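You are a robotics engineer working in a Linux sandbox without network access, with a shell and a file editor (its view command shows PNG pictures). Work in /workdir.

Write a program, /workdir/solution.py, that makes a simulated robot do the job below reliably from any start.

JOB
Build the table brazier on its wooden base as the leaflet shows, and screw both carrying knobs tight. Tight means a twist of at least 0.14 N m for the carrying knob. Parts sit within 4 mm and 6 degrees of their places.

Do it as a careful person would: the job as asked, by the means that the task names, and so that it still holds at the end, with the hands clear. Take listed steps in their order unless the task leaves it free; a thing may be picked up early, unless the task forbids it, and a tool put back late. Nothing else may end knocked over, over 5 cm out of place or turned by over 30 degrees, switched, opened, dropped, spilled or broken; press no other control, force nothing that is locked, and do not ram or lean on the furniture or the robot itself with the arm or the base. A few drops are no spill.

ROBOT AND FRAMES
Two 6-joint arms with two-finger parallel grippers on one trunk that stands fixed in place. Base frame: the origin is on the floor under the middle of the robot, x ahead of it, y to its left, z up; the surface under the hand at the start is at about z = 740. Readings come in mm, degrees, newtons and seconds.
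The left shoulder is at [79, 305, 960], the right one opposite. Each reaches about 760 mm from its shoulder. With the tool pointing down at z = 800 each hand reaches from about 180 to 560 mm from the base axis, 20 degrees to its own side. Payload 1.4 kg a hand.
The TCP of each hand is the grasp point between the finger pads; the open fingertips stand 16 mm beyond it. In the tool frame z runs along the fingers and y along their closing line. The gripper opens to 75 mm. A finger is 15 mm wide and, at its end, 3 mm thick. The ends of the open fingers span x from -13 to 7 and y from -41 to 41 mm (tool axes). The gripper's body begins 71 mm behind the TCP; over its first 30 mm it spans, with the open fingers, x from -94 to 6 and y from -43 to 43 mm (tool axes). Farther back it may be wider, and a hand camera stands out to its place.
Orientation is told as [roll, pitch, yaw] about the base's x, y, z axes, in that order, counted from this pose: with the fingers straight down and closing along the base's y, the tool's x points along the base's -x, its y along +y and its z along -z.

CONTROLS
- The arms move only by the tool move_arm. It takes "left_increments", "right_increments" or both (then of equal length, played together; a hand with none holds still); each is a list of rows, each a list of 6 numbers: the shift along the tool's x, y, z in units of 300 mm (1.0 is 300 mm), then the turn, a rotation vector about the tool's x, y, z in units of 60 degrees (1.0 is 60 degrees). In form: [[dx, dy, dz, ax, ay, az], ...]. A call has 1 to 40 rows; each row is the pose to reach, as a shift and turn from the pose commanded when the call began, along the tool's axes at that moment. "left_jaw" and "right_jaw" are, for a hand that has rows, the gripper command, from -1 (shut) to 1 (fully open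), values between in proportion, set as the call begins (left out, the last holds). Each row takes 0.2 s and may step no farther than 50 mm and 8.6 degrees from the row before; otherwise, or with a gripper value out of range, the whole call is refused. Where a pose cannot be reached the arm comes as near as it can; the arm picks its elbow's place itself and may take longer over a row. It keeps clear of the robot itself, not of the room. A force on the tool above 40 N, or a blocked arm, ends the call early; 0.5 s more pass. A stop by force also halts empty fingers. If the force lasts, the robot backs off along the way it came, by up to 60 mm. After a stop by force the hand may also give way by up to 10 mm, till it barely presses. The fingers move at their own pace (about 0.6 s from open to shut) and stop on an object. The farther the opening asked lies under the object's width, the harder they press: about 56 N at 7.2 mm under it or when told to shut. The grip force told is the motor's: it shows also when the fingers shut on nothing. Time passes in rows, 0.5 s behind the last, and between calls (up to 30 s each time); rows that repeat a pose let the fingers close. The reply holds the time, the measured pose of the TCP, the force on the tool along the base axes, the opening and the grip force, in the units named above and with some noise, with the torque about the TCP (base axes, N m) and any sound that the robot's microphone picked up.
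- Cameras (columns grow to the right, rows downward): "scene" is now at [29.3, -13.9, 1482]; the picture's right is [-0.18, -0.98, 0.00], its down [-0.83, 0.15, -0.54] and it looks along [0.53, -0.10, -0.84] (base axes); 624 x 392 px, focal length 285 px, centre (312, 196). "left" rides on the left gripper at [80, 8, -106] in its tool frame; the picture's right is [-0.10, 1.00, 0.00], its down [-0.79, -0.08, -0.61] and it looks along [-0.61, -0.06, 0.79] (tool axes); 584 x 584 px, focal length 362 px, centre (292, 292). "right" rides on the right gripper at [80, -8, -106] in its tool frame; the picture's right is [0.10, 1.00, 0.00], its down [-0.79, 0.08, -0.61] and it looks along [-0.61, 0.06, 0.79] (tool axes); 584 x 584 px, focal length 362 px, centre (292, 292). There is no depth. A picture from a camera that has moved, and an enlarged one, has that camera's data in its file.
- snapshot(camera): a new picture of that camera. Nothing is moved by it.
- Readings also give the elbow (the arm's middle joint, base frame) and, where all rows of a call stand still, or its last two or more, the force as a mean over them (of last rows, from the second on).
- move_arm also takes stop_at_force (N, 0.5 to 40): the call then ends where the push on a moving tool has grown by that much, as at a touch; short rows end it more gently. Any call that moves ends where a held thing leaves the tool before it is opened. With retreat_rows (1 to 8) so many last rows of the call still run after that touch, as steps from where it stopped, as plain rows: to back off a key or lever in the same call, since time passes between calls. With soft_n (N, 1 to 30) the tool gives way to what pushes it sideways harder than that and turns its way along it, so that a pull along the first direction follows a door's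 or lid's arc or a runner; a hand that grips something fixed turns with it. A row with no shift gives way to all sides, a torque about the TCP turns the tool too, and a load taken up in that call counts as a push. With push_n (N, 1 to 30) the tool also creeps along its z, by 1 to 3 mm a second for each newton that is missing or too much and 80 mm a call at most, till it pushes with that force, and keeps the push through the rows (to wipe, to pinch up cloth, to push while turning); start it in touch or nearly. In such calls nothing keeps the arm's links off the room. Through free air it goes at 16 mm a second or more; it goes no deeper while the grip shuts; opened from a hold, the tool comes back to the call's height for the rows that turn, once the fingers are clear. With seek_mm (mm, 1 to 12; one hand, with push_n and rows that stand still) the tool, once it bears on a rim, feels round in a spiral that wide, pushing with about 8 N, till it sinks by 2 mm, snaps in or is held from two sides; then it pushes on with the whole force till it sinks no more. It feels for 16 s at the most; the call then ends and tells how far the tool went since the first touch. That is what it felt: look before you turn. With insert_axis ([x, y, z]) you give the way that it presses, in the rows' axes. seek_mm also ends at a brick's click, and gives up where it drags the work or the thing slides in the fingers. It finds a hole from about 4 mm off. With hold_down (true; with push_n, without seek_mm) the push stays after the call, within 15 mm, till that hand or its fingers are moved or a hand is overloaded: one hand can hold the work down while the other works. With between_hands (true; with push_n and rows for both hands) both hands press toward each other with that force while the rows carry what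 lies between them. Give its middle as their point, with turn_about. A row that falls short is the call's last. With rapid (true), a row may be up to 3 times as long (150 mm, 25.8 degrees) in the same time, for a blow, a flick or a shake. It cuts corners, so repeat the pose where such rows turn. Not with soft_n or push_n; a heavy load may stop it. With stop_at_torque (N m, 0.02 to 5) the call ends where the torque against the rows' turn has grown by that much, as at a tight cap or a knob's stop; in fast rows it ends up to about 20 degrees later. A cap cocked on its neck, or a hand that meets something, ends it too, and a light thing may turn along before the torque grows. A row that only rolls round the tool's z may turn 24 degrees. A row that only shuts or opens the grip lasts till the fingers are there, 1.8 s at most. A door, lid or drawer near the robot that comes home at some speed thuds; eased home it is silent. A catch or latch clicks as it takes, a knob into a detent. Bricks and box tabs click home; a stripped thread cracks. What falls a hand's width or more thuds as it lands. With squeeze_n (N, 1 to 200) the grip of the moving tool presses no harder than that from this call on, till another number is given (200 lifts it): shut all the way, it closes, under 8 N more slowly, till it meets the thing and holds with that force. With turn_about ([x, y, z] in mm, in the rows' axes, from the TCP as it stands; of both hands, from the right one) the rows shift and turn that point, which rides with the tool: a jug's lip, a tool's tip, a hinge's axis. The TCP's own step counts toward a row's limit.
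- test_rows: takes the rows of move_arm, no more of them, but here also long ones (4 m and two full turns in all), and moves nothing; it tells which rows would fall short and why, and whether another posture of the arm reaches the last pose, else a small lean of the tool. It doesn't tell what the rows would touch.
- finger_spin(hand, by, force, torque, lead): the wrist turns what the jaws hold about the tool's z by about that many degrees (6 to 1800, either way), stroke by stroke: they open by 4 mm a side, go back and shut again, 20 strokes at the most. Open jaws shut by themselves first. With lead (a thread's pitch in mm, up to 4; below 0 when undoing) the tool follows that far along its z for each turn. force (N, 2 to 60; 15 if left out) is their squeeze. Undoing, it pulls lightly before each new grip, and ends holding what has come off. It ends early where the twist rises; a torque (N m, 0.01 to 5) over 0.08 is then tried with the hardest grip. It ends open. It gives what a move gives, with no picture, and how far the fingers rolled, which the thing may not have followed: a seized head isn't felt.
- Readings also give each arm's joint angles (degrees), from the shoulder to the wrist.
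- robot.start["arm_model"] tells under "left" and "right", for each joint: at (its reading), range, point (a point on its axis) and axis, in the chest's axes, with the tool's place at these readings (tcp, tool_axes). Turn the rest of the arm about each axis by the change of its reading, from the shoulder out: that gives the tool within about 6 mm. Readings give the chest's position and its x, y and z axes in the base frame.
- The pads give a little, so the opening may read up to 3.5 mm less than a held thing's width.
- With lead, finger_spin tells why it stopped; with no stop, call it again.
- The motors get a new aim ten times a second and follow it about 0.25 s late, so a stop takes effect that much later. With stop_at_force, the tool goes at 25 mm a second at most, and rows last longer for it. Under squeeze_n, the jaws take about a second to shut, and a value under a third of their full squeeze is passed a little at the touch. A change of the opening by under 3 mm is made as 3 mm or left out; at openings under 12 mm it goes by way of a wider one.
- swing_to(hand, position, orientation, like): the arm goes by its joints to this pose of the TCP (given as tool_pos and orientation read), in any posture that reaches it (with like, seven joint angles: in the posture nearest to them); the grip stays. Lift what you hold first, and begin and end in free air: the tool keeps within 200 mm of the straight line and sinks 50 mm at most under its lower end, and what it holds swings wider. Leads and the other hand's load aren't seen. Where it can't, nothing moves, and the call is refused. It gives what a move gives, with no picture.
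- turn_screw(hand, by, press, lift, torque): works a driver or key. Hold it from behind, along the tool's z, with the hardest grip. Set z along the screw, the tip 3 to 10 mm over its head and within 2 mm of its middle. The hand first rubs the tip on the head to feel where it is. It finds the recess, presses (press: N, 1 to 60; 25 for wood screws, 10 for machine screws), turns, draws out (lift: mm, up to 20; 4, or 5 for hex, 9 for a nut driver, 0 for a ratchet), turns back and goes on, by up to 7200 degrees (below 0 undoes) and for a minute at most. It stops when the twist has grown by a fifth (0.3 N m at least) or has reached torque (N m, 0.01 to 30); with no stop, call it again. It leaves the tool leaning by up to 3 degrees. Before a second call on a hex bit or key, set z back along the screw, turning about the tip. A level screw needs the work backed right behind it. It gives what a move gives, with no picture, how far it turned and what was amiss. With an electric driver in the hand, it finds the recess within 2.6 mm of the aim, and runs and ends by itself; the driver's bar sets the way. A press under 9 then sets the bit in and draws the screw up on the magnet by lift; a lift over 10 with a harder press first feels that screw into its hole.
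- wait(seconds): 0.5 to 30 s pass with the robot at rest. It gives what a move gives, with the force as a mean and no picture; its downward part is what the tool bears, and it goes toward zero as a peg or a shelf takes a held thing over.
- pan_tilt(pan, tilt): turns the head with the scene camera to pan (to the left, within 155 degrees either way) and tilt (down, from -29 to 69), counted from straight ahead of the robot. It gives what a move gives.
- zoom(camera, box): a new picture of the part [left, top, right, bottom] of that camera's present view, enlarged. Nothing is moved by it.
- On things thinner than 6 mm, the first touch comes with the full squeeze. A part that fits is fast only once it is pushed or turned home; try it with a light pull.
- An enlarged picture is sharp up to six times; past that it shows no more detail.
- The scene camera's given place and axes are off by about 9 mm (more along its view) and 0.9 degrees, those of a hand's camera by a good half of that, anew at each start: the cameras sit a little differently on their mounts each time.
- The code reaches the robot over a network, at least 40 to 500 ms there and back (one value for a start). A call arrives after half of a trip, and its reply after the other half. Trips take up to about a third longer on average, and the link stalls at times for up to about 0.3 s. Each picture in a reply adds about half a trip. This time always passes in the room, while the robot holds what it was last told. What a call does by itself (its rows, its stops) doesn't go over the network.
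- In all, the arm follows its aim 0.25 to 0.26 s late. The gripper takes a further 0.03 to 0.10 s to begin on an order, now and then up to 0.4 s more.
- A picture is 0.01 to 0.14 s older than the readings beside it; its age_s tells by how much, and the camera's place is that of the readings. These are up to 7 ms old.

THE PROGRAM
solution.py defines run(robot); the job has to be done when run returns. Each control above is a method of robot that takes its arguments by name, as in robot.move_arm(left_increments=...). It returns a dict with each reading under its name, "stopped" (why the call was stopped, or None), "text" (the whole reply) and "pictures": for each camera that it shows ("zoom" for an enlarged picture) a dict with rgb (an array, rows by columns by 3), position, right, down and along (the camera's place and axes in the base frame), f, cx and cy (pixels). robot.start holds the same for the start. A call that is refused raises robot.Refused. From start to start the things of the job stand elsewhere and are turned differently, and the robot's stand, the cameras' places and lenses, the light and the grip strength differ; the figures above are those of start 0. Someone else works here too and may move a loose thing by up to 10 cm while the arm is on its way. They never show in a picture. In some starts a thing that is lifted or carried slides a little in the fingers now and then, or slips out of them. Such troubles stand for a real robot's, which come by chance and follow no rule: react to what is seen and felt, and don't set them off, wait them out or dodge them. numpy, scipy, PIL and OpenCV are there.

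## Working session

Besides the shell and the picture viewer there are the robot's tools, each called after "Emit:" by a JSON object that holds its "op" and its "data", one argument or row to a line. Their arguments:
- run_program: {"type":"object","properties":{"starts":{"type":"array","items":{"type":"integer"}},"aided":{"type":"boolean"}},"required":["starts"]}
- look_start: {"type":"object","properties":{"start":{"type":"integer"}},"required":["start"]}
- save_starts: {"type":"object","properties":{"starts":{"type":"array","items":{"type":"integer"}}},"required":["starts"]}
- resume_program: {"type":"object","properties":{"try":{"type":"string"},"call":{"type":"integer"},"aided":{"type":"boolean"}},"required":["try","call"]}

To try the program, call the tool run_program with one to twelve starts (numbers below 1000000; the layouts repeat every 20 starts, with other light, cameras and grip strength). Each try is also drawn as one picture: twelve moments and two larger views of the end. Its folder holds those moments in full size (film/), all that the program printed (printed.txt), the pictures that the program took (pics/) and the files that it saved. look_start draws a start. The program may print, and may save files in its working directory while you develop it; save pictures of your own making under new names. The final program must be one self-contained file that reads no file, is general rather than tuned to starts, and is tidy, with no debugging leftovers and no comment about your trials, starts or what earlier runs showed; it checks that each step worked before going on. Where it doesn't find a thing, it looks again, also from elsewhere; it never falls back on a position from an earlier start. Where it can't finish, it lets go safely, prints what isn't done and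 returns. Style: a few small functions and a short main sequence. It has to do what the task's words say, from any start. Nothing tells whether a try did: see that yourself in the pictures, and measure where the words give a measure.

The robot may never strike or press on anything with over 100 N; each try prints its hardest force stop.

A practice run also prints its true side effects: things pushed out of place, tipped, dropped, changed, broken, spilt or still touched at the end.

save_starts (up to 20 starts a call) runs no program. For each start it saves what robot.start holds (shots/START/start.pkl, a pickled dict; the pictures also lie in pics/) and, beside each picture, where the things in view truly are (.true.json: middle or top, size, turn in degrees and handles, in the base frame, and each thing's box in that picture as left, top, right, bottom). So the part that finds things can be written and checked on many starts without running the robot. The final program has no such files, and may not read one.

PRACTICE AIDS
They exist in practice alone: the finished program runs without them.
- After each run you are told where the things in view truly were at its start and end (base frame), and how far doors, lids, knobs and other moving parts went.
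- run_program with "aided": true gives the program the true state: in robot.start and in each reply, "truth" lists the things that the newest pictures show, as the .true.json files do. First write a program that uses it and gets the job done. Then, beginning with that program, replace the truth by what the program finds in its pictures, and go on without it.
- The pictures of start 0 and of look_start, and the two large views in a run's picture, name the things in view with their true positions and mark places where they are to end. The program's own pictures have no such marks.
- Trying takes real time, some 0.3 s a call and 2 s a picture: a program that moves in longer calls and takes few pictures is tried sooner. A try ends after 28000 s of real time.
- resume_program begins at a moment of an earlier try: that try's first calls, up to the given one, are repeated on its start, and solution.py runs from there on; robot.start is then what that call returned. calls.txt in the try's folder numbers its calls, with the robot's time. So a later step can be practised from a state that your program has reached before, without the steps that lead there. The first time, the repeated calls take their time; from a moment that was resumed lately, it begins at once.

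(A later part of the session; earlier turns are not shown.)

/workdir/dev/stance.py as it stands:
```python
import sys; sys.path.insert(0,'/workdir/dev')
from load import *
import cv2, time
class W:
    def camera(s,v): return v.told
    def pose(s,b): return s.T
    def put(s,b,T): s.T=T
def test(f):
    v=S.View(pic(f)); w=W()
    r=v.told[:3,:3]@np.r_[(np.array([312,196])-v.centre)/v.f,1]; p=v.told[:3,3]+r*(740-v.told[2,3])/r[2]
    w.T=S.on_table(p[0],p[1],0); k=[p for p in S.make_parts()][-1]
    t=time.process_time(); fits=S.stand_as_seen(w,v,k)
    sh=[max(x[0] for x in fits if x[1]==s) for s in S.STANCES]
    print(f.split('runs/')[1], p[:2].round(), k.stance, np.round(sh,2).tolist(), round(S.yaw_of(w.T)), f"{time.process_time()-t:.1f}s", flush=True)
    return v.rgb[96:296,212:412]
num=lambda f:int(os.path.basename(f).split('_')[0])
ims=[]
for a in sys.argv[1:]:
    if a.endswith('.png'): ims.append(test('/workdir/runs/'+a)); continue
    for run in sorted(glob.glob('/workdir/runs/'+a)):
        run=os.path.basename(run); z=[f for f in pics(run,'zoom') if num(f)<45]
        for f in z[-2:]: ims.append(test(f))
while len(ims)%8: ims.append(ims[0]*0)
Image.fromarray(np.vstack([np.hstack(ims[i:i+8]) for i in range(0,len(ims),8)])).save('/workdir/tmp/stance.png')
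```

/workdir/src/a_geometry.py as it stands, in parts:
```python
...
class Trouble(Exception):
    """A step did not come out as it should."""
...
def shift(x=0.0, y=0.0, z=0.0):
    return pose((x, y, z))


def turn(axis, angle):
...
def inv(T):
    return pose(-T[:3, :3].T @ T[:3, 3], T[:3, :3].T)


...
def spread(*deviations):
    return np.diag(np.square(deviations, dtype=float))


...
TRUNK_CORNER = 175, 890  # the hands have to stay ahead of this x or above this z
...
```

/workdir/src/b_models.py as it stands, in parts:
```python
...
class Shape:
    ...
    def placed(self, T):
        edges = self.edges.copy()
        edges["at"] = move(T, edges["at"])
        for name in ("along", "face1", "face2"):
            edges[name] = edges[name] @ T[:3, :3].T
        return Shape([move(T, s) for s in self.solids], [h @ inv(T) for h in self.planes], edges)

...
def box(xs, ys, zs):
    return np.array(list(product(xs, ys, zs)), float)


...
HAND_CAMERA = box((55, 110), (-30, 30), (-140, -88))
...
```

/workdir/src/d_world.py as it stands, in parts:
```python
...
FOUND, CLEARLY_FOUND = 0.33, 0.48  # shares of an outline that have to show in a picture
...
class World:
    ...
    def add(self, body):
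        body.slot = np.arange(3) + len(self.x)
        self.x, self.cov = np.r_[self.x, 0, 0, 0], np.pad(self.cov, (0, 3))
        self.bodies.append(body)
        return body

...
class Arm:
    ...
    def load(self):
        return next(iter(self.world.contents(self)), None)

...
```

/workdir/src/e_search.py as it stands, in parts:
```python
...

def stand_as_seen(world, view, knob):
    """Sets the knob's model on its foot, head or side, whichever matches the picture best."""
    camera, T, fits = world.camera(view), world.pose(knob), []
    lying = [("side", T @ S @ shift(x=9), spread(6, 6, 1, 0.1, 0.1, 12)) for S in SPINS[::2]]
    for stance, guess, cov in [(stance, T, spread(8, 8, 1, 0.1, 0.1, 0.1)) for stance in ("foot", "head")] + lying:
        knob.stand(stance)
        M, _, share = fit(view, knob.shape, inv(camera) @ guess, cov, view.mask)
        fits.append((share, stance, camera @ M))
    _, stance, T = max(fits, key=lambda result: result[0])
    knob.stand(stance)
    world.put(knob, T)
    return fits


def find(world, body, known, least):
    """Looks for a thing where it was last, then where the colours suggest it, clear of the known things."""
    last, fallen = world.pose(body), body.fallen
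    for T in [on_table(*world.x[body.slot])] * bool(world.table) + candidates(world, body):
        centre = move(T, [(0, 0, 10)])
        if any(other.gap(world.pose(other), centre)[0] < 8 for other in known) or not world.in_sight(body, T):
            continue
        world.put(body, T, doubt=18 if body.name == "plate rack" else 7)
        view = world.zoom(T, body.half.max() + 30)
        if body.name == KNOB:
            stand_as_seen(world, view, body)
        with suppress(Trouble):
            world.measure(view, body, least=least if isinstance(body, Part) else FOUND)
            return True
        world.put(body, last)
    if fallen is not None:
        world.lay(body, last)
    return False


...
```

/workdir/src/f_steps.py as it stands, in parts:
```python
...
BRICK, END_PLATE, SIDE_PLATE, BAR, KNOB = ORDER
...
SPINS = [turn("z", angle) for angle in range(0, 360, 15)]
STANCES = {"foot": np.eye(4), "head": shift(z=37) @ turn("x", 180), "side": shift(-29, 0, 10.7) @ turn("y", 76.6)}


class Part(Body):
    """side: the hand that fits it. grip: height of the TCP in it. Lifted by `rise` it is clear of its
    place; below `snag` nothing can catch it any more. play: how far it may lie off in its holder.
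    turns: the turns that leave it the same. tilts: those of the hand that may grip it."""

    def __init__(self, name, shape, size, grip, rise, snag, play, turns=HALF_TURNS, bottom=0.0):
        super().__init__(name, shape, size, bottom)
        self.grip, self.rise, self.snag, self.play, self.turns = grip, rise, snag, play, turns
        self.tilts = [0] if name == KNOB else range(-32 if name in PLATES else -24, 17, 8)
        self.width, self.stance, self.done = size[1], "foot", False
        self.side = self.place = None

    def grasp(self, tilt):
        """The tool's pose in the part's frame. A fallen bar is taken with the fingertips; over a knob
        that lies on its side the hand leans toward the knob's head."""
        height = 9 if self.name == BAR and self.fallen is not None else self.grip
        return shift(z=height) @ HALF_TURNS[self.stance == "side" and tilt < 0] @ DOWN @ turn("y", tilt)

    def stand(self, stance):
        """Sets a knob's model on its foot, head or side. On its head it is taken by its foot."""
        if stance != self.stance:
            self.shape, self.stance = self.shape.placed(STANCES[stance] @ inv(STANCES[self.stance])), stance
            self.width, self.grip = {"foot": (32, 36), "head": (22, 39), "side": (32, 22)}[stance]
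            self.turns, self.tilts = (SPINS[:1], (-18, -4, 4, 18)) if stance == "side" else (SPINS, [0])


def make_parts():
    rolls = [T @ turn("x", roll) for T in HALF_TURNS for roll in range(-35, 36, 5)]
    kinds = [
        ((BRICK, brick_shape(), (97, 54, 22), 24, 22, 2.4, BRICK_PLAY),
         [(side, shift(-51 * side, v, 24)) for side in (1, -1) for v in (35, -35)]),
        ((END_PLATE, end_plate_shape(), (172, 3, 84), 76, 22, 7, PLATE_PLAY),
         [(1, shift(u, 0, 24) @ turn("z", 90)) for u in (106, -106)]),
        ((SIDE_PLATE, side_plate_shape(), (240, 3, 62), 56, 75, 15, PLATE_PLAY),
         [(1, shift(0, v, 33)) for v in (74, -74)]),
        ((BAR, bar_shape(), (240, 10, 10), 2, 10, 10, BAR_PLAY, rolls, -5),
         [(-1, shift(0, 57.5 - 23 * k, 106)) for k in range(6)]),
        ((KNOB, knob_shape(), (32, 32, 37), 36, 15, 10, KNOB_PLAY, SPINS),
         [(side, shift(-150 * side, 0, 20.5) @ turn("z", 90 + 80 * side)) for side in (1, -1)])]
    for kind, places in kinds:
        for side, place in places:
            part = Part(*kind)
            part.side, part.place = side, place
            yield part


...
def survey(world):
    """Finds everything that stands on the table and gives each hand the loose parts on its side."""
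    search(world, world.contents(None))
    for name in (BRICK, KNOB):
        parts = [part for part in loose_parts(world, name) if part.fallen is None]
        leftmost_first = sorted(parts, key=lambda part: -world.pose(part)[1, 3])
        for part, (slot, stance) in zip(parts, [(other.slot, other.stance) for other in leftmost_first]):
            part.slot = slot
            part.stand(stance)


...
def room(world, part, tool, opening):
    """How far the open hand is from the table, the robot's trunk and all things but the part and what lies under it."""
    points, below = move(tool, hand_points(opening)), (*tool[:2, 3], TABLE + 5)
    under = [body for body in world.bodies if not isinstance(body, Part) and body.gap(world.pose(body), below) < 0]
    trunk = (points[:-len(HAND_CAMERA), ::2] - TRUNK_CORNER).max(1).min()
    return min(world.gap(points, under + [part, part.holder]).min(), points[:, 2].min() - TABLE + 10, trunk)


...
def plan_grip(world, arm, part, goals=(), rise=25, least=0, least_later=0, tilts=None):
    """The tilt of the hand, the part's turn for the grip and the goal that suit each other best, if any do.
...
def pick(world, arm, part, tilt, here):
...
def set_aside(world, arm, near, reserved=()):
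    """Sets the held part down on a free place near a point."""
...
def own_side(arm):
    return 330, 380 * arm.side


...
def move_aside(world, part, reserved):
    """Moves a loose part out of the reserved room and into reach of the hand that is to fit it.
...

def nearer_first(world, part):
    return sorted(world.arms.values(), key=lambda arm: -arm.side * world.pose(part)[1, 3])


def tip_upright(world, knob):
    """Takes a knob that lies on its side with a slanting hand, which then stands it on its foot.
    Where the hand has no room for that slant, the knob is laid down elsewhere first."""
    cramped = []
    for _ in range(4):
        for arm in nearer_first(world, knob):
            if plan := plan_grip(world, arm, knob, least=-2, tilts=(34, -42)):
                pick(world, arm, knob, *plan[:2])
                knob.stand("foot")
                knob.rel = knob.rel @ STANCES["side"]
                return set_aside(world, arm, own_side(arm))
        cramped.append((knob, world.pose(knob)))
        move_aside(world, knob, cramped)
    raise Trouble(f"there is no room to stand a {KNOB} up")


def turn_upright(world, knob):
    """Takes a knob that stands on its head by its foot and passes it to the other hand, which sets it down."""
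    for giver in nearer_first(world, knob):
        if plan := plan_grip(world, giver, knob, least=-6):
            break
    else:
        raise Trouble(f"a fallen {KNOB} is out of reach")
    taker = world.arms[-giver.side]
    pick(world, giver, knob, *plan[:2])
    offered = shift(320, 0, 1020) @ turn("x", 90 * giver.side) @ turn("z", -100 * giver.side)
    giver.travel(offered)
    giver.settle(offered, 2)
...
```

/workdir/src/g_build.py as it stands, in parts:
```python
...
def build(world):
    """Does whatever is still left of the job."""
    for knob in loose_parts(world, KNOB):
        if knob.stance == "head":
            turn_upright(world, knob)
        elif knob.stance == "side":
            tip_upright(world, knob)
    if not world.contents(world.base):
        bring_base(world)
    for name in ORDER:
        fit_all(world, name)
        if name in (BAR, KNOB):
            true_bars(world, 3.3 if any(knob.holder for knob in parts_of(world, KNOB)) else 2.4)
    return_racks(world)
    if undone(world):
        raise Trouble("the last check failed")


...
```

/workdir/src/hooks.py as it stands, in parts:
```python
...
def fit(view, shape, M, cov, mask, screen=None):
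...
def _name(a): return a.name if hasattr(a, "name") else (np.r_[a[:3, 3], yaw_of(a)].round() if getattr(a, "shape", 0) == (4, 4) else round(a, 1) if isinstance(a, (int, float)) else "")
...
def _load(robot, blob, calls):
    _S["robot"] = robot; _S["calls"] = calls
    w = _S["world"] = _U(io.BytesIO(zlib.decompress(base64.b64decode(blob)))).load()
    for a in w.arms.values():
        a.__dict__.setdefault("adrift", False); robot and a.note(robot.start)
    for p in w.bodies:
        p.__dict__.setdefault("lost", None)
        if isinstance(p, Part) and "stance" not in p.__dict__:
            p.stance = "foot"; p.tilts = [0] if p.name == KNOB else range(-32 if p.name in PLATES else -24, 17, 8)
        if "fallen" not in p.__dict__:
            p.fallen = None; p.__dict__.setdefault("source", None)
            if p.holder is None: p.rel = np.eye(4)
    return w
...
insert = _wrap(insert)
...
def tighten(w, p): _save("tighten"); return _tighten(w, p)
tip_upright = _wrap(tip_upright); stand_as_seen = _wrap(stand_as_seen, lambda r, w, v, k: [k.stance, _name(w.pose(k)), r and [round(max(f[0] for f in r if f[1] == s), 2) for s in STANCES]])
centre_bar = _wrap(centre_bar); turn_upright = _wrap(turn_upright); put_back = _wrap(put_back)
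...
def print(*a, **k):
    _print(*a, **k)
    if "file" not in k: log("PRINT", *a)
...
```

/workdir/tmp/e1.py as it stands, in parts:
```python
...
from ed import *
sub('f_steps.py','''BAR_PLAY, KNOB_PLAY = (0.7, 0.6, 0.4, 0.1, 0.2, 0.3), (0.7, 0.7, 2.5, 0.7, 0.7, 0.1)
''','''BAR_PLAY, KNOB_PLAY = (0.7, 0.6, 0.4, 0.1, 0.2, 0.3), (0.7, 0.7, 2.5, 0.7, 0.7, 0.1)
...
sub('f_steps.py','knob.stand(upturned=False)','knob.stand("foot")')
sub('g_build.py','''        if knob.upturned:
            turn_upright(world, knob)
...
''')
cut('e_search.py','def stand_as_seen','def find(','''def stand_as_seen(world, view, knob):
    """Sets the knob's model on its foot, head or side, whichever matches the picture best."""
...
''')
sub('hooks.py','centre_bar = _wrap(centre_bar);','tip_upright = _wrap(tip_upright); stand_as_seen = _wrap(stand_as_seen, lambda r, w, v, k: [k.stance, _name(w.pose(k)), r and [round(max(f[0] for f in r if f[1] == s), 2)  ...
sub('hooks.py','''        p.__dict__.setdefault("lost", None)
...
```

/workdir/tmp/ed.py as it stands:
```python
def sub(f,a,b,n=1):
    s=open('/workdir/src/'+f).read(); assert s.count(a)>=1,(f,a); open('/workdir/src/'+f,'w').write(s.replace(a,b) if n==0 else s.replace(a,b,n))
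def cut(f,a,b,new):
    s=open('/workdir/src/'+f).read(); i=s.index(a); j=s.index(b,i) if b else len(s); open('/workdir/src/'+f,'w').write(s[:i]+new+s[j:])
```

```bash
cd /workdir && for s in 116 41 43 52; do echo == $s; grep -E "DROPPED|TRUE|SETBACK|RECOVERED|-> stand_as|tip_upright|turn_upright|\] pick|-> pick|set_down|STOP|TEXT|Error|Trace" runs/046_start$s/log.txt | grep -v "foot \[" | cut -c1-170 | head -60; done
```

```text
== 116
[47 113] pick  left carrying knob 0 [0. 0. 0. 0.]
[60 135]   -> pick 30.6 [  0.9   0.  -34.2   0.   -0.1   0. ]
[65 151] DROPPED 0 [408. 403. 740. -55.]
[73 165] TRUE carrying knob [432.0, 427.0, 756.0] -156.0 90
[83 166]   -> stand_as_seen side [415. 437. 740. 125.] [np.float64(0.23), np.float64(0.22), np.float64(0.41)]
[85 166]   -> stand_as_seen side [415. 437. 740. 125.] [np.float64(0.22), np.float64(0.21), np.float64(0.38)]
[86 166]   -> stand_as_seen side [519. 641. 740. -97.] [np.float64(0.17), np.float64(0.21), np.float64(0.27)]
[87 166]   -> stand_as_seen head [ 768. -456.  740.   -0.] [np.float64(0.17), np.float64(0.24), np.float64(0.22)]
[88 166]   -> stand_as_seen side [750. 644. 740. 144.] [np.float64(0.18), np.float64(0.21), np.float64(0.22)]
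[91 201]   -> stand_as_seen side [416. 432. 740. 125.] [np.float64(0.23), np.float64(0.25), np.float64(0.47)]
[92 201]   -> stand_as_seen head [ 768. -460.  740.    0.] [np.float64(0.1), np.float64(0.23), np.float64(0.21)]
[93 201]   -> stand_as_seen side [748. 639. 740. 177.] [np.float64(0.21), np.float64(0.24), np.float64(0.28)]
[96 216]   -> stand_as_seen side [417. 440. 740. 125.] [np.float64(0.23), np.float64(0.2), np.float64(0.34)]
[97 216]   -> stand_as_seen head [ 767. -450.  740.   -0.] [np.float64(0.17), np.float64(0.25), np.float64(0.24)]
[98 216]   -> stand_as_seen side [742.  16. 740. 176.] [np.float64(0.3), np.float64(0.31), np.float64(0.32)]
[101 229]   -> stand_as_seen side [417. 439. 740. 125.] [np.float64(0.22), np.float64(0.24), np.float64(0.38)]
[102 229]   -> stand_as_seen side [ 826. -502.  740.   93.] [np.float64(0.23), np.float64(0.21), np.float64(0.27)]
[103 229]   -> stand_as_seen head [ 771. -457.  740.    0.] [np.float64(0.14), np.float64(0.23), np.float64(0.22)]
[104 229]   -> stand_as_seen side [522. 643. 740. -98.] [np.float64(0.16), np.float64(0.23), np.float64(0.29)]
[105 229]   -> stand_as_seen side [745. 648. 740. 126.] [np.float64(0.19), np.float64(0.19), np.float64(0.19)]
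[108 251]   -> stand_as_seen side [414. 436. 740. 124.] [np.float64(0.21), np.float64(0.23), np.float64(0.4)]
[108 251] tip_upright  carrying knob
[108 251] pick  left carrying knob 34 [0. 0. 0. 0.]
[122 278]   -> pick 30.3 [ 11.8   0.  -17.1   0.  -34.    0. ]
[122 278] set_down  left [305. 449. 740. -45.]
[134 304] TRUE carrying knob [323.0, 451.0, 758.0] 96.0 0
[134 304] RECOVERED 0
[134 304] pick  right carrying knob 0 [ 0.  0.  0. -0.]
[144 323]   -> pick 30.6 [ -0.1   0.  -37.1   0.    0.    0. ]
[148 334] DROPPED 1 [ 370. -322.  740. -130.]
[156 350] TRUE carrying knob [323.0, 451.0, 758.0] 96.0 0
[167 352]   -> stand_as_seen side [ 365. -354.  740. -127.] [np.float64(0.27), np.float64(0.24), np.float64(0.59)]
[167 352] tip_upright  carrying knob
[167 352] pick  right carrying knob -42 [ 0.  0.  0. -0.]
[170 377]   TROUBLE in tip_upright the carrying knob is not where it was expected
[170 377] SETBACK the carrying knob is not where it was expected
[178 392] TRUE carrying knob [323.0, 451.0, 758.0] 96.0 0
[189 393]   -> stand_as_seen side [ 365. -354.  740. -127.] [np.float64(0.26), np.float64(0.22), np.float64(0.6)]
[189 393] tip_upright  carrying knob
[189 393] pick  right carrying knob -42 [ 0.  0.  0. -0.]
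[192 417]   TROUBLE in tip_upright the carrying knob is not where it was expected
[192 417] SETBACK the carrying knob is not where it was expected
[200 431] TRUE carrying knob [323.0, 451.0, 758.0] 96.0 0
[211 433]   -> stand_as_seen side [ 365. -354.  740. -127.] [np.float64(0.26), np.float64(0.23), np.float64(0.6)]
[211 433] tip_upright  carrying knob
[211 433] pick  right carrying knob -42 [0. 0. 0. 0.]
[214 457]   TROUBLE in tip_upright the carrying knob is not where it was expected
[214 457] SETBACK the carrying knob is not where it was expected
== 41
[47 122] pick  left carrying knob 0 [0. 0. 0. 0.]
[52 131] SETBACK before the carrying knob is not where it was expected
[60 145] TRUE carrying knob [339.0, 283.0, 758.0] -106.0 0
[70 147]   -> stand_as_seen side [ 397.  227.  740. -179.] [np.float64(0.03), np.float64(0.03), np.float64(0.04)]
[74 170] TRUE carrying knob [339.0, 283.0, 758.0] -106.0 0
[74 170] RECOVERED 0
[74 170] pick  right carrying knob 0 [ 0.  0.  0. -0.]
[85 191]   -> pick 30.2 [ -1.2   0.  -36.    0.    0.    0. ]
[89 201] DROPPED 1 [347. -85. 740. -56.]
[98 219] TRUE carrying knob [339.0, 283.0, 758.0] -106.0 0
[109 221]   -> stand_as_seen side [348. -75. 740.  64.] [np.float64(0.02), np.float64(0.02), np.float64(0.03)]
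[110 221]   -> stand_as_seen head [302. -42. 740.   0.] [np.float64(0.52), np.float64(0.63), np.float64(0.39)]
[110 221] turn_upright  carrying knob
[110 221] pick  right carrying knob 0 [0. 0. 0. 0.]
[122 264]   -> pick 19.9 [ -0.9   0.  -37.7   0.   -0.2   0. ]
[142 317] set_down  left [ 325.  210.  740. -120.]
[155 350] TRUE carrying knob [339.0, 283.0, 758.0] -106.0 0
[155 350] RECOVERED 0
[155 350] pick  left carrying knob 0 [ 0.  0.  0. -0.]
[168 370]   -> pick 30.2 [ -0.3   0.  -35.8   0.    0.1   0. ]
[170 377] TEXT left hand out of reach, approached as far as the arm can: row 2 (row 2: the arm would meet the robot's body; short by 9.0 mm and 0.0 degrees)
[171 378] TEXT left hand out of reach, approached as far as the arm can: row 1 (row 1: the arm would meet the robot's body; short by 18.0 mm and 2.0 degrees)
[172 379] TEXT left hand out of reach, approached as far as the arm can: row 1 (row 1: the arm would meet the robot's body; short by 18.0 mm and 2.0 degrees)
[173 380] TEXT left hand out of reach, approached as far as the arm can: row 1 (row 1: the arm would meet the robot's body; short by 18.0 mm and 2.0 degrees)
[174 381] TEXT left hand out of reach, approached as far as the arm can: row 1 (row 1: the arm would meet the robot's body; short by 18.0 mm and 2.0 degrees)
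[175 382] TEXT left hand out of reach, approached as far as the arm can: row 1 (row 1: the arm would meet the robot's body; short by 19.0 mm and 2.0 degrees)
[176 383] TEXT left hand out of reach, approached as far as the arm can: row 1 (row 1: the arm would meet the robot's body; short by 17.0 mm and 2.0 degrees)
[177 384] TEXT left hand out of reach, approached as far as the arm can: row 1 (row 1: the arm would meet the robot's body; short by 17.0 mm and 2.0 degrees)
[178 385] TEXT left hand out of reach, approached as far as the arm can: row 1 (row 1: the arm would meet the robot's body; short by 18.0 mm and 2.0 degrees)
[178 385] SETBACK before something is in the way of the left hand
[182 390] set_down  left [ 325.  340.  740. -105.]
[193 415] TRUE carrying knob [332.0, 337.0, 758.0] 149.0 0
[206 435] TRUE carrying knob [332.0, 337.0, 758.0] 149.0 0
[206 435] RECOVERED 0
[206 435] pick  left carrying knob 0 [0. 0. 0. 0.]
[216 455]   -> pick 30.5 [ -0.2   0.  -37.    0.    0.    0. ]
[220 464] DROPPED 3 [346.  92. 740. -90.]
[228 480] TRUE carrying knob [332.0, 337.0, 758.0] 149.0 0
[239 482]   -> stand_as_seen head [344. 144. 740. -90.] [np.float64(0.11), np.float64(0.28), np.float64(0.08)]
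[239 482] turn_upright  carrying knob
[239 482] pick  left carrying knob 0 [ 0.  0.  0. -0.]
[249 518]   -> pick 20.0 [ -0.3   0.  -40.5   0.    0.1   0. ]
[267 570] set_down  right [ 385. -260.  740. -105.]
[279 598] TRUE carrying knob [332.0, 337.0, 758.0] 149.0 0
[279 598] RECOVERED 0
[279 598] pick  left carrying knob 0 [0. 0. 0. 0.]
[291 620]   -> pick 30.4 [  0.3   0.  -35.4   0.    0.1   0. ]
[295 629] DROPPED 4 [392. 330. 740. -75.]
[303 644] TRUE carrying knob [395.0, 349.0, 755.0] -169.0 77
[313 645]   -> stand_as_seen side [390. 360. 740. 104.] [np.float64(0.21), np.float64(0.3), np.float64(0.69)]
[314 645] tip_upright  carrying knob
[314 645] pick  left carrying knob -42 [ 0.  0.  0. -0.]
[326 684]   -> pick 30.2 [ -15.1    0.   -16.5  -64.6    0.  -168. ]
[326 684] set_down  left [325. 340. 740. -45.]
[341 717] TRUE carrying knob [339.0, 335.0, 758.0] 31.0 0
[341 717] RECOVERED 0
== 43
[48 117] pick  left carrying knob 0 [0. 0. 0. 0.]
[60 137]   -> pick 30.4 [  1.2   0.  -34.2   0.   -0.1   0. ]
[64 150] DROPPED 0 [ 360.  275.  740. -123.]
[73 166] TRUE carrying knob [336.0, 175.0, 755.0] -180.0 77
[85 168]   -> stand_as_seen side [332. 195. 740.  98.] [np.float64(0.24), np.float64(0.3), np.float64(0.62)]
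[85 168] tip_upright  carrying knob
[85 168] pick  left carrying knob 34 [ 0.  0.  0. -0.]
[96 210]   -> pick 30.3 [ 13.5   0.  -18.9   0.  -34.    0. ]
[96 210] set_down  left [285. 388. 740. -45.]
[97 216] TEXT left hand out of reach, approached as far as the arm can: row 29 (row 29: the arm would meet the robot's body; short by 8.0 mm and 5.0 degrees)
[99 218] TEXT left hand out of reach, approached as far as the arm can: row 1 (row 1: the arm would meet the robot's body; short by 10.0 mm and 6.0 degrees)
[100 218] TEXT left hand out of reach, approached as far as the arm can: row 1 (row 1: the arm would meet the robot's body; short by 12.0 mm and 6.0 degrees)
[101 219] TEXT left hand out of reach, approached as far as the arm can: row 1 (row 1: the arm would meet the robot's body; short by 12.0 mm and 6.0 degrees)
[102 220] TEXT left hand out of reach, approached as far as the arm can: row 1 (row 1: the arm would meet the robot's body; short by 12.0 mm and 6.0 degrees)
[103 221] TEXT left hand out of reach, approached as far as the arm can: row 1 (row 1: the arm would meet the robot's body; short by 13.0 mm and 6.0 degrees)
[104 222] TEXT left hand out of reach, approached as far as the arm can: row 1 (row 1: the arm would meet the robot's body; short by 12.0 mm and 6.0 degrees)
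[105 222] TEXT left hand out of reach, approached as far as the arm can: row 1 (row 1: the arm would meet the robot's body; short by 12.0 mm and 6.0 degrees)
[106 223] TEXT left hand out of reach, approached as far as the arm can: row 1 (row 1: the arm would meet the robot's body; short by 12.0 mm and 6.0 degrees)
[107 224] TEXT left hand out of reach, approached as far as the arm can: row 1 (row 1: the arm would meet the robot's body; short by 12.0 mm and 6.0 degrees)
[107 224]   TROUBLE in set_down something is in the way of the left hand
[107 224]   TROUBLE in tip_upright something is in the way of the left hand
[107 224] SETBACK something is in the way of the left hand
[111 229] set_down  left [285. 388. 740. -45.]
[112 230] TEXT left hand out of reach, approached as far as the arm can: row 2 (row 2: the arm would meet the robot's body; short by 6.0 mm and 4.0 degrees)
[114 231] TEXT left hand out of reach, approached as far as the arm can: row 1 (row 1: the arm would meet the robot's body; short by 10.0 mm and 6.0 degrees)
[115 232] TEXT left hand out of reach, approached as far as the arm can: row 1 (row 1: the arm would meet the robot's body; short by 13.0 mm and 6.0 degrees)
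[116 233] TEXT left hand out of reach, approached as far as the arm can: row 1 (row 1: the arm would meet the robot's body; short by 12.0 mm and 6.0 degrees)
[117 234] TEXT left hand out of reach, approached as far as the arm can: row 1 (row 1: the arm would meet the robot's body; short by 12.0 mm and 6.0 degrees)
[118 234] TEXT left hand out of reach, approached as far as the arm can: row 1 (row 1: the arm would meet the robot's body; short by 12.0 mm and 6.0 degrees)
[119 235] TEXT left hand out of reach, approached as far as the arm can: row 1 (row 1: the arm would meet the robot's body; short by 12.0 mm and 6.0 degrees)
[120 236] TEXT left hand out of reach, approached as far as the arm can: row 1 (row 1: the arm would meet the robot's body; short by 12.0 mm and 6.0 degrees)
[121 237] TEXT left hand out of reach, approached as far as the arm can: row 1 (row 1: the arm would meet the robot's body; short by 12.0 mm and 6.0 degrees)
[122 238] TEXT left hand out of reach, approached as far as the arm can: row 1 (row 1: the arm would meet the robot's body; short by 12.0 mm and 6.0 degrees)
[122 238]   TROUBLE in set_down something is in the way of the left hand
[122 238] SETBACK something is in the way of the left hand
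[126 242] set_down  left [285. 388. 740. -45.]
[128 244] TEXT left hand out of reach, approached as far as the arm can: row 2 (row 2: the arm would meet the robot's body; short by 6.0 mm and 4.0 degrees)
[130 246] TEXT left hand out of reach, approached as far as the arm can: row 1 (row 1: the arm would meet the robot's body; short by 10.0 mm and 6.0 degrees)
[131 247] TEXT left hand out of reach, approached as far as the arm can: row 1 (row 1: the arm would meet the robot's body; short by 12.0 mm and 6.0 degrees)
[132 247] TEXT left hand out of reach, approached as far as the arm can: row 1 (row 1: the arm would meet the robot's body; short by 12.0 mm and 6.0 degrees)
[133 248] TEXT left hand out of reach, approached as far as the arm can: row 1 (row 1: the arm would meet the robot's body; short by 13.0 mm and 6.0 degrees)
[134 249] TEXT left hand out of reach, approached as far as the arm can: row 1 (row 1: the arm would meet the robot's body; short by 12.0 mm and 6.0 degrees)
[135 250] TEXT left hand out of reach, approached as far as the arm can: row 1 (row 1: the arm would meet the robot's body; short by 12.0 mm and 6.0 degrees)
[136 250] TEXT left hand out of reach, approached as far as the arm can: row 1 (row 1: the arm would meet the robot's body; short by 13.0 mm and 6.0 degrees)
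[137 251] TEXT left hand out of reach, approached as far as the arm can: row 1 (row 1: the arm would meet the robot's body; short by 12.0 mm and 6.0 degrees)
[138 252] TEXT left hand out of reach, approached as far as the arm can: row 1 (row 1: the arm would meet the robot's body; short by 12.0 mm and 6.0 degrees)
[138 252]   TROUBLE in set_down something is in the way of the left hand
[138 252] SETBACK something is in the way of the left hand
== 52
[48 117] pick  right carrying knob 0 [ 0.  0.  0. -0.]
[60 137]   -> pick 30.2 [  1.4   0.  -35.8   0.   -0.3   0. ]
[65 149] DROPPED 0 [ 378. -327.  740.  -97.]
[73 165] TRUE carrying knob [402.0, -249.0, 758.0] 50.0 180
[85 166]   -> stand_as_seen head [ 396. -255.  740.   -0.] [np.float64(0.49), np.float64(0.67), np.float64(0.39)]
[85 166] turn_upright  carrying knob
[85 166] pick  right carrying knob 0 [ 0.  0.  0. -0.]
[98 206]   -> pick 20.1 [  1.    0.  -37.6   0.   -0.1   0. ]
[117 257] set_down  left [ 272.  189.  740. -120.]
[129 287] TRUE carrying knob [276.0, 189.0, 758.0] 102.0 0
[129 287] RECOVERED 0
[129 287] pick  left carrying knob 0 [ 0.  0.  0. -0.]
[134 298] SETBACK before the carrying knob is not where it was expected
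[142 313] TRUE carrying knob [276.0, 189.0, 758.0] 102.0 0
[155 332] TRUE carrying knob [276.0, 189.0, 758.0] 102.0 0
[155 332] RECOVERED 0
[155 332] pick  left carrying knob 0 [0. 0. 0. 0.]
[167 352]   -> pick 30.6 [ -0.6   0.  -35.6   0.   -0.    0. ]
[168 360] TEXT left hand out of reach, approached as far as the arm can: row 34 (row 34: the arm would meet the robot's body; short by 12.0 mm and 0.0 degrees)
[169 361] TEXT left hand out of reach, approached as far as the arm can: row 1 (row 1: the arm would meet the robot's body; short by 14.0 mm and 0.0 degrees)
[170 361] TEXT left hand out of reach, approached as far as the arm can: row 1 (row 1: the arm would meet the robot's body; short by 29.0 mm and 1.0 degrees)
[171 362] TEXT left hand out of reach, approached as far as the arm can: row 1 (row 1: the arm would meet the robot's body; short by 31.0 mm and 1.0 degrees)
[172 363] TEXT left hand out of reach, approached as far as the arm can: row 1 (row 1: the arm would meet the robot's body; short by 30.0 mm and 1.0 degrees)
[173 364] TEXT left hand out of reach, approached as far as the arm can: row 1 (row 1: the arm would meet the robot's body; short by 30.0 mm and 1.0 degrees)
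[174 365] TEXT left hand out of reach, approached as far as the arm can: row 1 (row 1: the arm would meet the robot's body; short by 30.0 mm and 1.0 degrees)
[175 366] TEXT left hand out of reach, approached as far as the arm can: row 1 (row 1: the arm would meet the robot's body; short by 30.0 mm and 1.0 degrees)
[176 366] TEXT left hand out of reach, approached as far as the arm can: row 1 (row 1: the arm would meet the robot's body; short by 30.0 mm and 1.0 degrees)
[177 367] TEXT left hand out of reach, approached as far as the arm can: row 1 (row 1: the arm would meet the robot's body; short by 29.0 mm and 1.0 degrees)
[177 367] SETBACK before something is in the way of the left hand
[181 372] set_down  left [332. 389. 740. -90.]
[192 395] TRUE carrying knob [336.0, 389.0, 758.0] 132.0 0
[205 412] TRUE carrying knob [336.0, 389.0, 758.0] 132.0 0
[205 412] RECOVERED 0
[205 412] pick  right carrying knob 0 [ 0.  0.  0. -0.]
[217 432]   -> pick 30.6 [  1.3   0.  -34.4   0.   -0.2   0. ]
[221 442] DROPPED 3 [340.  -6. 740.  46.]
[229 457] TRUE carrying knob [336.0, 389.0, 758.0] 132.0 0
[240 459]   -> stand_as_seen side [348.  -3. 740.  19.] [np.float64(0.03), np.float64(0.03), np.float64(0.03)]
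[241 459]   -> stand_as_seen head [297. -56. 740.   0.] [np.float64(0.52), np.float64(0.64), np.float64(0.35)]
[241 459] turn_upright  carrying knob
[241 459] pick  right carrying knob 0 [0. 0. 0. 0.]
[253 499]   -> pick 20.3 [ -1.    0.  -39.    0.   -0.1   0. ]
[275 552] set_down  left [ 272.  189.  740. -120.]
[288 583] TRUE carrying knob [336.0, 389.0, 758.0] 132.0 0
[288 583] RECOVERED 0
[288 583] pick  left carrying knob 0 [ 0.  0.  0. -0.]
[298 602]   -> pick 30.6 [ -0.    0.  -36.8   0.    0.    0. ]
[302 613] DROPPED 4 [346. 410. 740.   9.]
[310 626] TRUE carrying knob [291.0, 405.0, 758.0] -40.0 180
[322 628]   -> stand_as_seen head [288. 401. 740.  -0.] [np.float64(0.46), np.float64(0.7), np.float64(0.41)]
[322 628] turn_upright  carrying knob
[322 628] pick  left carrying knob 0 [0. 0. 0. 0.]
[332 664]   -> pick 20.1 [  0.    0.  -39.3   0.    0.1   0. ]
[353 717] set_down  right [ 302. -121.  740.  -75.]
[364 742] TRUE carrying knob [310.0, -121.0, 758.0] 57.0 0
[364 742] RECOVERED 0
```

```bash
cd /workdir && grep -A8 "^\[167 352\] pick" runs/046_start116/log.txt | cut -c1-220; grep -B3 -A3 "^\[97 216\] TEXT" runs/046_start43/log.txt | cut -c1-200;  grep -A12 "^\[314 645\] pick" runs/046_start41/log.txt | cut -c1-220; ls runs/046_start116/pics | grep -E "right.png" | tail -4; ls runs/046_start116 | head
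```

```text
[167 352] pick  right carrying knob -42 [ 0.  0.  0. -0.]
[170 377]    fit 376 n=2 share 0.45 w 210 d [-3.9 -1.  -0.1 -0.1 -0.4  0.6] sd [1.1 0.2 0.6 0.6 0.4 0.9] 0.4s
[170 377]   TROUBLE in pick the carrying knob is not where it was expected
[170 377]   TROUBLE in tip_upright the carrying knob is not where it was expected
[170 377] SETBACK the carrying knob is not where it was expected
[170 377] CHECKPOINT trial 170
[170 377] free_hands 
[178 392] TRUE carrying knob [323.0, 451.0, 758.0] 96.0 0
[178 392] survey 
[96 210]    settle 1 err [-1.3  2.2  1.4 -0.4 -0.1 -0.3] bias [0. 0. 0. 0. 0. 0.] q [  2.  25. 126.  26.  33. -94.]
[96 210]   -> pick 30.3 [ 13.5   0.  -18.9   0.  -34.    0. ]
[96 210] set_down  left [285. 388. 740. -45.]
[97 216] TEXT left hand out of reach, approached as far as the arm can: row 29 (row 29: the arm would meet the robot's body; short by 8.0 mm and 5.0 degrees)
[98 216]    fit 125 n=2 share 0.64 w 104 d [ 0.9 -0.1 -0.7  0.   1.2 -0. ] sd [0.5 0.2 0.7 0.3 0.7 0.3] 0.3s
[99 218] TEXT left hand out of reach, approached as far as the arm can: row 1 (row 1: the arm would meet the robot's body; short by 10.0 mm and 6.0 degrees)
[100 218] TEXT left hand out of reach, approached as far as the arm can: row 1 (row 1: the arm would meet the robot's body; short by 12.0 mm and 6.0 degrees)
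[314 645] pick  left carrying knob -42 [ 0.  0.  0. -0.]
[317 671]    fit 295 n=2 share 0.63 w 212 d [ 9.2  5.8 -2.1  0.1 -0.5 -0. ] sd [0.6 0.2 0.4 0.5 0.4 0.8] 0.4s
[319 673]    fit 296 n=2 share 0.66 w 180 d [ 1.8  0.9 -2.3  0.1 -0.2 -0.1] sd [0.6 0.2 0.3 0.5 0.4 0.8] 0.4s
[322 678]    settle 2 err [ 0.1 -0.8  0.3 -0.  -0.1  0.3] bias [ 1.4 -0.8  1.6  0.2 -0.   0. ] q [ 25.  33. 100.  56.  42. 104.]
[323 679]    settle 1 err [-1.2  0.7 -0.2  0.1 -0.1  0.2] bias [ 1.4 -0.8  1.6  0.2 -0.   0. ] q [ 25.  36. 100.  51.  42. 104.]
[326 684]    settle 2 err [ 1.4 -1.3  1.4  0.4 -0.1 -0.4] bias [-0.3  1.  -1.3 -0.1  0.   0.2] q [ 25.  32.  99.  57.  42. 105.]
[326 684]   -> pick 30.2 [ -15.1    0.   -16.5  -64.6    0.  -168. ]
[326 684] set_down  left [325. 340. 740. -45.]
[329 695]    fit 297 n=2 share 0.70 w 55 d [-0.3 -0.   0.2  0.   0.1  0. ] sd [0.6 0.2 0.8 0.3 1.3 0.3] 0.3s
[332 699]    settle 3 err [-1.3  1.6  0.7 -0.3 -0.3 -0.7] bias [ 0.6 -1.5  0.6  0.2 -0.2 -0.2] q [ 39.  23. 136.  14.  36. -98.]
[337 705]    fit 298 n=2 share 0.74 w 158 d [-0.2  1.1 -0.1 -0.   0.   0. ] sd [0.3 0.3 0.8 0.5 0.4 1.5] 0.4s
[341 717] TRUE carrying knob [339.0, 335.0, 758.0] 31.0 0
[341 717] RECOVERED 0
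167_right.png
201_right.png
224_right.png
247_right.png
calls.txt
f001.jpg
f002.jpg
f003.jpg
f004.jpg
f005.jpg
f006.jpg
f007.jpg
f008.jpg
f009.jpg
```

```bash
cd /workdir && python -c "
import cv2,numpy as np
d='runs/046_start116/'
a=cv2.imread(d+'f376.jpg'); b=cv2.imread(d+'pics/201_right.png')
cv2.imwrite('tmp/x.png',np.hstack([a,b]))"; for s in 41 52 43; do grep -E "^(97|170|171|169|178|177|107) " runs/046_start$s/calls.txt | head -0; done; cat runs/046_start43/pics/$(ls runs/046_start43/pics | grep left.json | tail -1)
```

```text
{"position": [177.9, 398.3, 861.2], "right": [0.3296, 0.8432, -0.4247], "down": [0.4846, 0.2349, 0.8426], "along": [0.8102, -0.4835, -0.3313], "f": 362.5, "cx": 292.0, "cy": 292.0, "age_s": 0.022}
```

View /workdir/tmp/x.png

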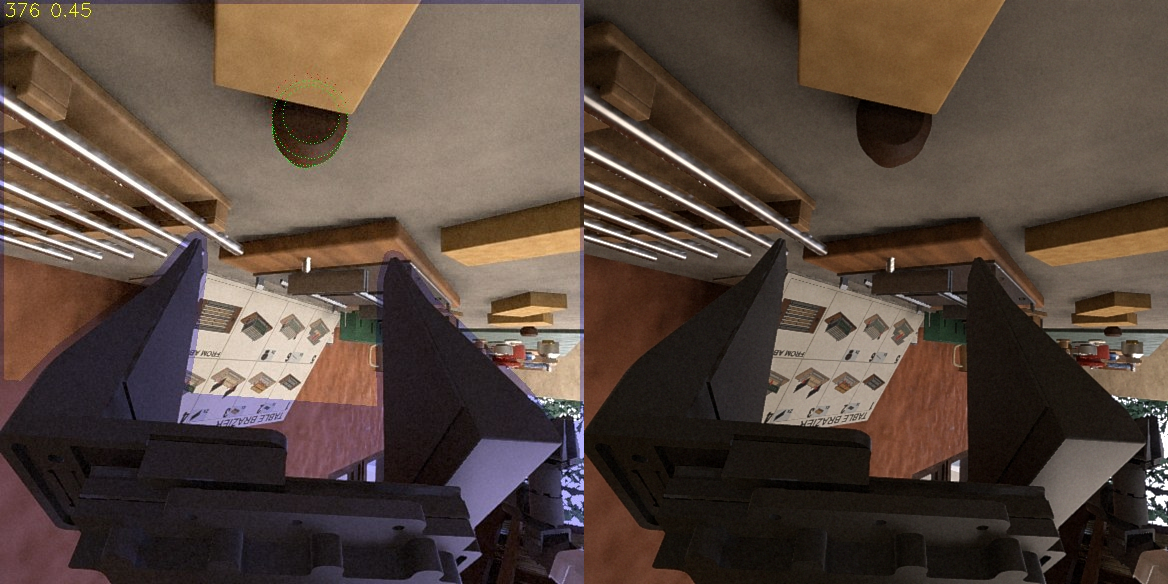

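```bash
cd /workdir && python - <<'EOF'
import glob,json,numpy as np
P=[]
for f in glob.glob('runs/0[2-4]*/pics/*_left.json')+glob.glob('runs/0[2-4]*/pics/*_right.json'):
    p=json.load(open(f))['position']
    if p[0]<200 and p[2]<960: P.append((p[0],abs(p[1]),p[2],f))
P.sort()
print(len(P))
seen=set()
for p in P:
    k=(int(p[1]//50),int(p[2]//20))
    if k not in seen: seen.add(k); print(p)
EOF
grep -l "robot's body" runs/0[34]*/log.txt
```

```text
81
(128.6, 55.1, 934.5, 'runs/038_start58/pics/321_left.json')
(132.1, 12.4, 931.6, 'runs/038_start49/pics/384_right.json')
(151.8, 30.2, 953.7, 'runs/037_start63/pics/145_right.json')
(152.6, 35.0, 919.7, 'runs/037_start63/pics/147_right.json')
(154.1, 228.3, 910.3, 'runs/022_start58/pics/722_left.json')
(155.7, 231.6, 942.2, 'runs/022_start58/pics/720_left.json')
(163.3, 271.7, 948.4, 'runs/037_start56/pics/929_right.json')
(164.9, 272.8, 914.5, 'runs/037_start56/pics/931_right.json')
(171.6, 388.5, 944.1, 'runs/045_start90/pics/909_right.json')
(172.4, 359.7, 919.3, 'runs/045_start101/pics/134_right.json')
(176.3, 348.8, 916.6, 'runs/038_start41/pics/136_right.json')
(176.5, 353.0, 920.1, 'runs/022_start61/pics/950_right.json')
(177.8, 398.0, 861.3, 'runs/046_start43/pics/122_left.json')
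(179.6, 113.2, 917.2, 'runs/037_start75/pics/167_right.json')
(181.2, 424.3, 908.3, 'runs/045_start101/pics/110_left.json')
(190.3, 450.2, 910.2, 'runs/037_start72/pics/137_right.json')
(190.6, 425.2, 944.9, 'runs/045_start101/pics/764_left.json')
(192.1, 450.9, 948.2, 'runs/037_start72/pics/986_right.json')
(195.5, 125.2, 880.1, 'runs/037_start80/pics/217_left.json')
(196.5, 453.6, 872.9, 'runs/037_start78/pics/236_left.json')
(198.0, 448.6, 883.3, 'runs/037_start78/pics/080_left.json')
(199.9, 55.3, 955.4, 'runs/037_start71/pics/148_left.json')
runs/034_start63/log.txt
runs/037_start80/log.txt
runs/046_start41/log.txt
runs/046_start43/log.txt
runs/046_start52/log.txt
```

```bash
cd /workdir && cat > tmp/e2.py <<'EOF'
import sys; sys.path.insert(0,'/workdir/tmp')
from ed import *
cut('f_steps.py','STANCES = {','\n\nclass Part','''STANCES = {tipped: shift(x, 0, z) @ turn("y", tipped)  # how a knob can rest on the table
           for tipped, x, z in ((0, 0, 0), (77, -29, 10.7), (90, -29.5, 16), (180, 0, 37))}
''')
sub('f_steps.py','self.width, self.stance, self.done = size[1], "foot", False','self.width, self.tipped, self.done = size[1], 0, False')
sub('f_steps.py','HALF_TURNS[self.stance == "side" and tilt < 0]','HALF_TURNS[self.tipped > 0 > tilt]')
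cut('f_steps.py','    def stand(self','def make_parts','''    def stand(self, tipped):
        """Tips a knob's model over by so many degrees. On its head a knob is taken by its foot;
        on its side it needs room for the hand beyond its head."""
        if tipped != self.tipped:
            self.shape, self.tipped = self.shape.placed(STANCES[tipped] @ inv(STANCES[self.tipped])), tipped
            self.width, self.grip = {0: (32, 36), 180: (22, 39)}.get(tipped, (32, 22))
            self.turns, self.tilts = (SPINS[:1], (-18, -4, 4, 18)) if tipped % 180 else (SPINS, [0])
            self.points = box(range(-32, 113, 16) if tipped % 180 else (-16, 0, 16), (-16, 0, 16), (0, 37))


''')
sub('f_steps.py','''(slot, stance) in zip(parts, [(other.slot, other.stance)''','''(slot, tipped) in zip(parts, [(other.slot, other.tipped)''')
sub('f_steps.py','part.stand(stance)','part.stand(tipped)')
cut('f_steps.py','def nearer_first','        if plan := plan_grip(world, giver','''def tip_upright(world, knob):
    """Takes a knob that lies on its side with a slanting hand, which then stands it on its foot.
    Where the hand has no room for that slant, the knob is laid down elsewhere first."""
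    arm, taken = world.arms[knob.side], [(body, world.pose(body)) for body in world.bodies if body is not knob]
    for _ in range(4):
        move_aside(world, knob, taken)
        if plan := plan_grip(world, arm, knob, least=-2, tilts=(34, -42)):
            pick(world, arm, knob, *plan[:2])
            knob.stand(0)
            knob.rel = knob.rel @ STANCES[77]
            return set_aside(world, arm, own_side(arm))
        taken.append((knob, world.pose(knob)))
    raise Trouble(f"there is no room to stand a {KNOB} up")


def turn_upright(world, knob):
    """Takes a knob that stands on its head by its foot and passes it to the other hand, which sets it down."""
    for giver in sorted(world.arms.values(), key=lambda arm: -arm.side * world.pose(knob)[1, 3]):
''')
sub('f_steps.py','knob.stand("foot")','knob.stand(0)')
sub('f_steps.py','''    trunk = (points[:-len(HAND_CAMERA), ::2] - TRUNK_CORNER).max(1).min()
''','''    hand, camera = np.split(points[:, ::2] - TRUNK_CORNER, [-len(HAND_CAMERA)])
    trunk = min(hand.max(1).min(), camera.mean(0).max())
''')
sub('g_build.py','''        if knob.stance == "head":
            turn_upright(world, knob)
        elif knob.stance == "side":
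''','''        if knob.tipped == 180:
            turn_upright(world, knob)
        elif knob.tipped:
''')
cut('e_search.py','def stand_as_seen','def find(','''def stand_as_seen(world, view, knob):
    """Sets the knob's model on its foot or head or, if neither matches the picture well, on its side."""
    def match(tipped, guess, doubt):
        knob.stand(tipped)
        M, _, share = fit(view, knob.shape, inv(camera) @ guess, spread(8, 8, 1, 0.1, 0.1, doubt), view.mask)
        return share, tipped, camera @ M

    camera, T = world.camera(view), world.pose(knob)
    fits = [match(tipped, T, 0.1) for tipped in (0, 180)]
    if max(share for share, _, _ in fits) < CLEARLY_FOUND:
        fits += [match(tipped, T @ S @ shift(x=9), 16) for tipped in (77, 90) for S in SPINS[::3]]
    _, tipped, T = max(fits, key=lambda result: result[0])
    knob.stand(tipped)
    world.put(knob, T)
    return fits


''')
sub('hooks.py','[k.stance, _name(w.pose(k)), r and [round(max(f[0] for f in r if f[1] == s), 2) for s in STANCES]]','["tipped", k.tipped, _name(w.pose(k)), r and [round(100 * max([f[0] for f in r if f[1] == s] + [0])) for s in STANCES]]')
sub('hooks.py','"stance" not in p.__dict__','"tipped" not in p.__dict__')
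sub('hooks.py','p.stance = "foot";','p.tipped = 0;')
EOF
python tmp/e2.py && src/build.sh hooks.py && sed -i 's/max(x\[0\] for x in fits if x\[1\]==s)/max([x[0] for x in fits if x[1]==s]+[0])/; s/k.stance,/k.tipped,/' dev/stance.py && ls runs/046_start116/pics | grep zoom.png | sort -n | sed -n 10,40p | tr '\n' ' '; cat dev/dry.py | head -70
```

```text
096_zoom.png 097_zoom.png 098_zoom.png 099_zoom.png 100_zoom.png 101_zoom.png 102_zoom.png 103_zoom.png 104_zoom.png 106_zoom.png 107_zoom.png 108_zoom.png 110_zoom.png 113_zoom.png 114_zoom.png 115_zoom.png 119_zoom.png 120_zoom.png 121_zoom.png 125_zoom.png 126_zoom.png 127_zoom.png 128_zoom.png 130_zoom.png 133_zoom.png 189_zoom.png 190_zoom.png 191_zoom.png 192_zoom.png 193_zoom.png 194_zoom.png # kinematic dry run of the planning with ideal arms and perfect sight
import sys,pickle,inspect,time; sys.path.insert(0,'/workdir/dev')
import os,glob,numpy as np
from multiprocessing import Pool
g={}
exec(''.join(open(f).read() for f in sorted(glob.glob('/workdir/src/[a-g]_*.py'))),g); globals().update(g)
np.set_printoptions(precision=0,suppress=True,linewidth=200)
L=pickle.load(open('/workdir/dev/layouts.pkl','rb'))
START=pickle.load(open('/workdir/shots/0/start.pkl','rb'))
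class R: Refused=KeyError; start=START
notes=[]
def ctx():
    st=inspect.stack(0); fs=[f.function for f in st]
    part=next((f.frame.f_locals.get('part') or f.frame.f_locals.get('knob') for f in st if f.function in('pick','insert','set_down','tighten','mount','right_knob')),None)
    return [f for f in fs if f in('pick','insert','set_down','tighten','slide','drag','calibrate','go_home','travel','let_go','right_knob','hand_over')][::-1],part
def wmove(w,ways,**jaws):
    for arm,way in ways.items():
        if (j:=jaws.get(arm.name+'_jaw')) is not None: arm.width=max((j+1)*37.5,3) if j>-1 else 3
        for T in way:
            x=between(arm.command,T)
            if norm(x[:3])>50 or norm(x[3:5])>.3 and norm(x[3:])>8.6: notes.append(('step',ctx()[0],x))
            arm.command=arm.told=T
            fr=arm.freedom(T)
            if fr<-2.5: c,p=ctx(); notes.append(('reach',arm.name,c,p and p.name,round(fr)))
            P=move(T,hand_points(max(arm.width,arm.load.width if arm.load else 0)))
            if P[:,2].min()<TABLE+1: notes.append(('table',ctx()[0]))
            for b in w.bodies:
                if isinstance(b.holder,Arm): continue
                B=w.pose(b); k=b.gap(B,P)<(20 if b is w.base else 0)
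                if k.any() and b.shape.inside(move(inv(B),P[k])).any():
                    c,p=ctx()
                    if b is not p and 'drag' not in c and not (b is w.base and p and p.name==BRICK and c==['insert']) and not ('slide' in c and arm.width<4): notes.append(('hit',arm.name,c,p and p.name,b.name))
World.move=wmove
World.measure=lambda w,v,b,doubt=1,without=None,least=0:w.pose(b)
World.locate=lambda w,v,b,doubt=1:w.pose(b)
Arm.look=lambda a:None; Arm.grips=lambda a,w:True
g['look_past_load']=lambda a:None; g['true_bars']=lambda w,t:None
def tighten(w,knob):
    a=w.arms[knob.side]; s=g['begin_stroke'](w,a,knob); notes.append(('stroke',s)); g['let_go'](a); return True
g['tighten']=tighten
_slide=g['slide']
def slide(w,b,way,arms):
    s=w.pose(b); hs=[g['handle'](w,a,b,way) for a in arms]
    notes.append(('SLIDE',b.name,len(way),(way[-1]-s)[:2,3].round().tolist() if b is not w.base else (way[-1][:2,3].tolist(),round(yaw_of(way[-1])),round(g['stretch'](w,way[-1]))),[h and round(np.degrees(np.arccos(-h[0][2,2]))) for h in hs],len(w.contents(b))))
    return _slide(w,b,way,arms)
g['slide']=slide
_pick=g['pick']
def pk(w,a,p,tilt,here):
    T=w.pose(p)@here@p.grasp(tilt); f=min(a.freedom(T),a.freedom(shift(z=24)@T))
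    if f<4 or abs(tilt)>24: notes.append(('pk',p.name[:3],tilt,round(f),round(np.degrees(np.arccos(min(1,here[2,2]))))))
    return _pick(w,a,p,tilt,here)
g['pick']=pk
_ins=g['insert']
def ins(w,a,h,place):
    T=w.pose(h)@place@inv(a.load.rel); f=min(a.freedom(T),a.freedom(shift(z=a.load.rise+10)@T))
    if f<3: notes.append(("in",a.load.name[:3],round(f)))
    return _ins(w,a,h,place)
g['insert']=ins
_sd=g['set_down']; cnt=[0]
def sd(*a): cnt[0]+=1; return _sd(*a)
g['set_down']=sd
def make(seed):
    rng=np.random.default_rng(seed); t=L[seed%20]; amp=0 if seed<20 else 1
    w=World(R); make_things(w); w.table=(max(t['table'][0],190)+8,-640,620)
    for a in w.arms.values(): a.calibrated=True; a.command=a.told=a.home
    for b in w.contents(None): w.put(b,on_table(5000,0,0))
    ps=[t['base'],t['plate rack'],t['bar rack']]+(t['bricks']+[(340,-300,0)])[:4]+(t['knobs']+[(330,-60,0)])[:2]
    for b,p in zip(w.contents(None),ps):
        for k in range(3000):
            T=on_table(*(np.array(p)+(amp*(1+k/30)+k/10*(not amp))*rng.normal(size=3)*((10,15,5) if b.name not in ORDER else (20,40,40)))); w.put(b,T)
```

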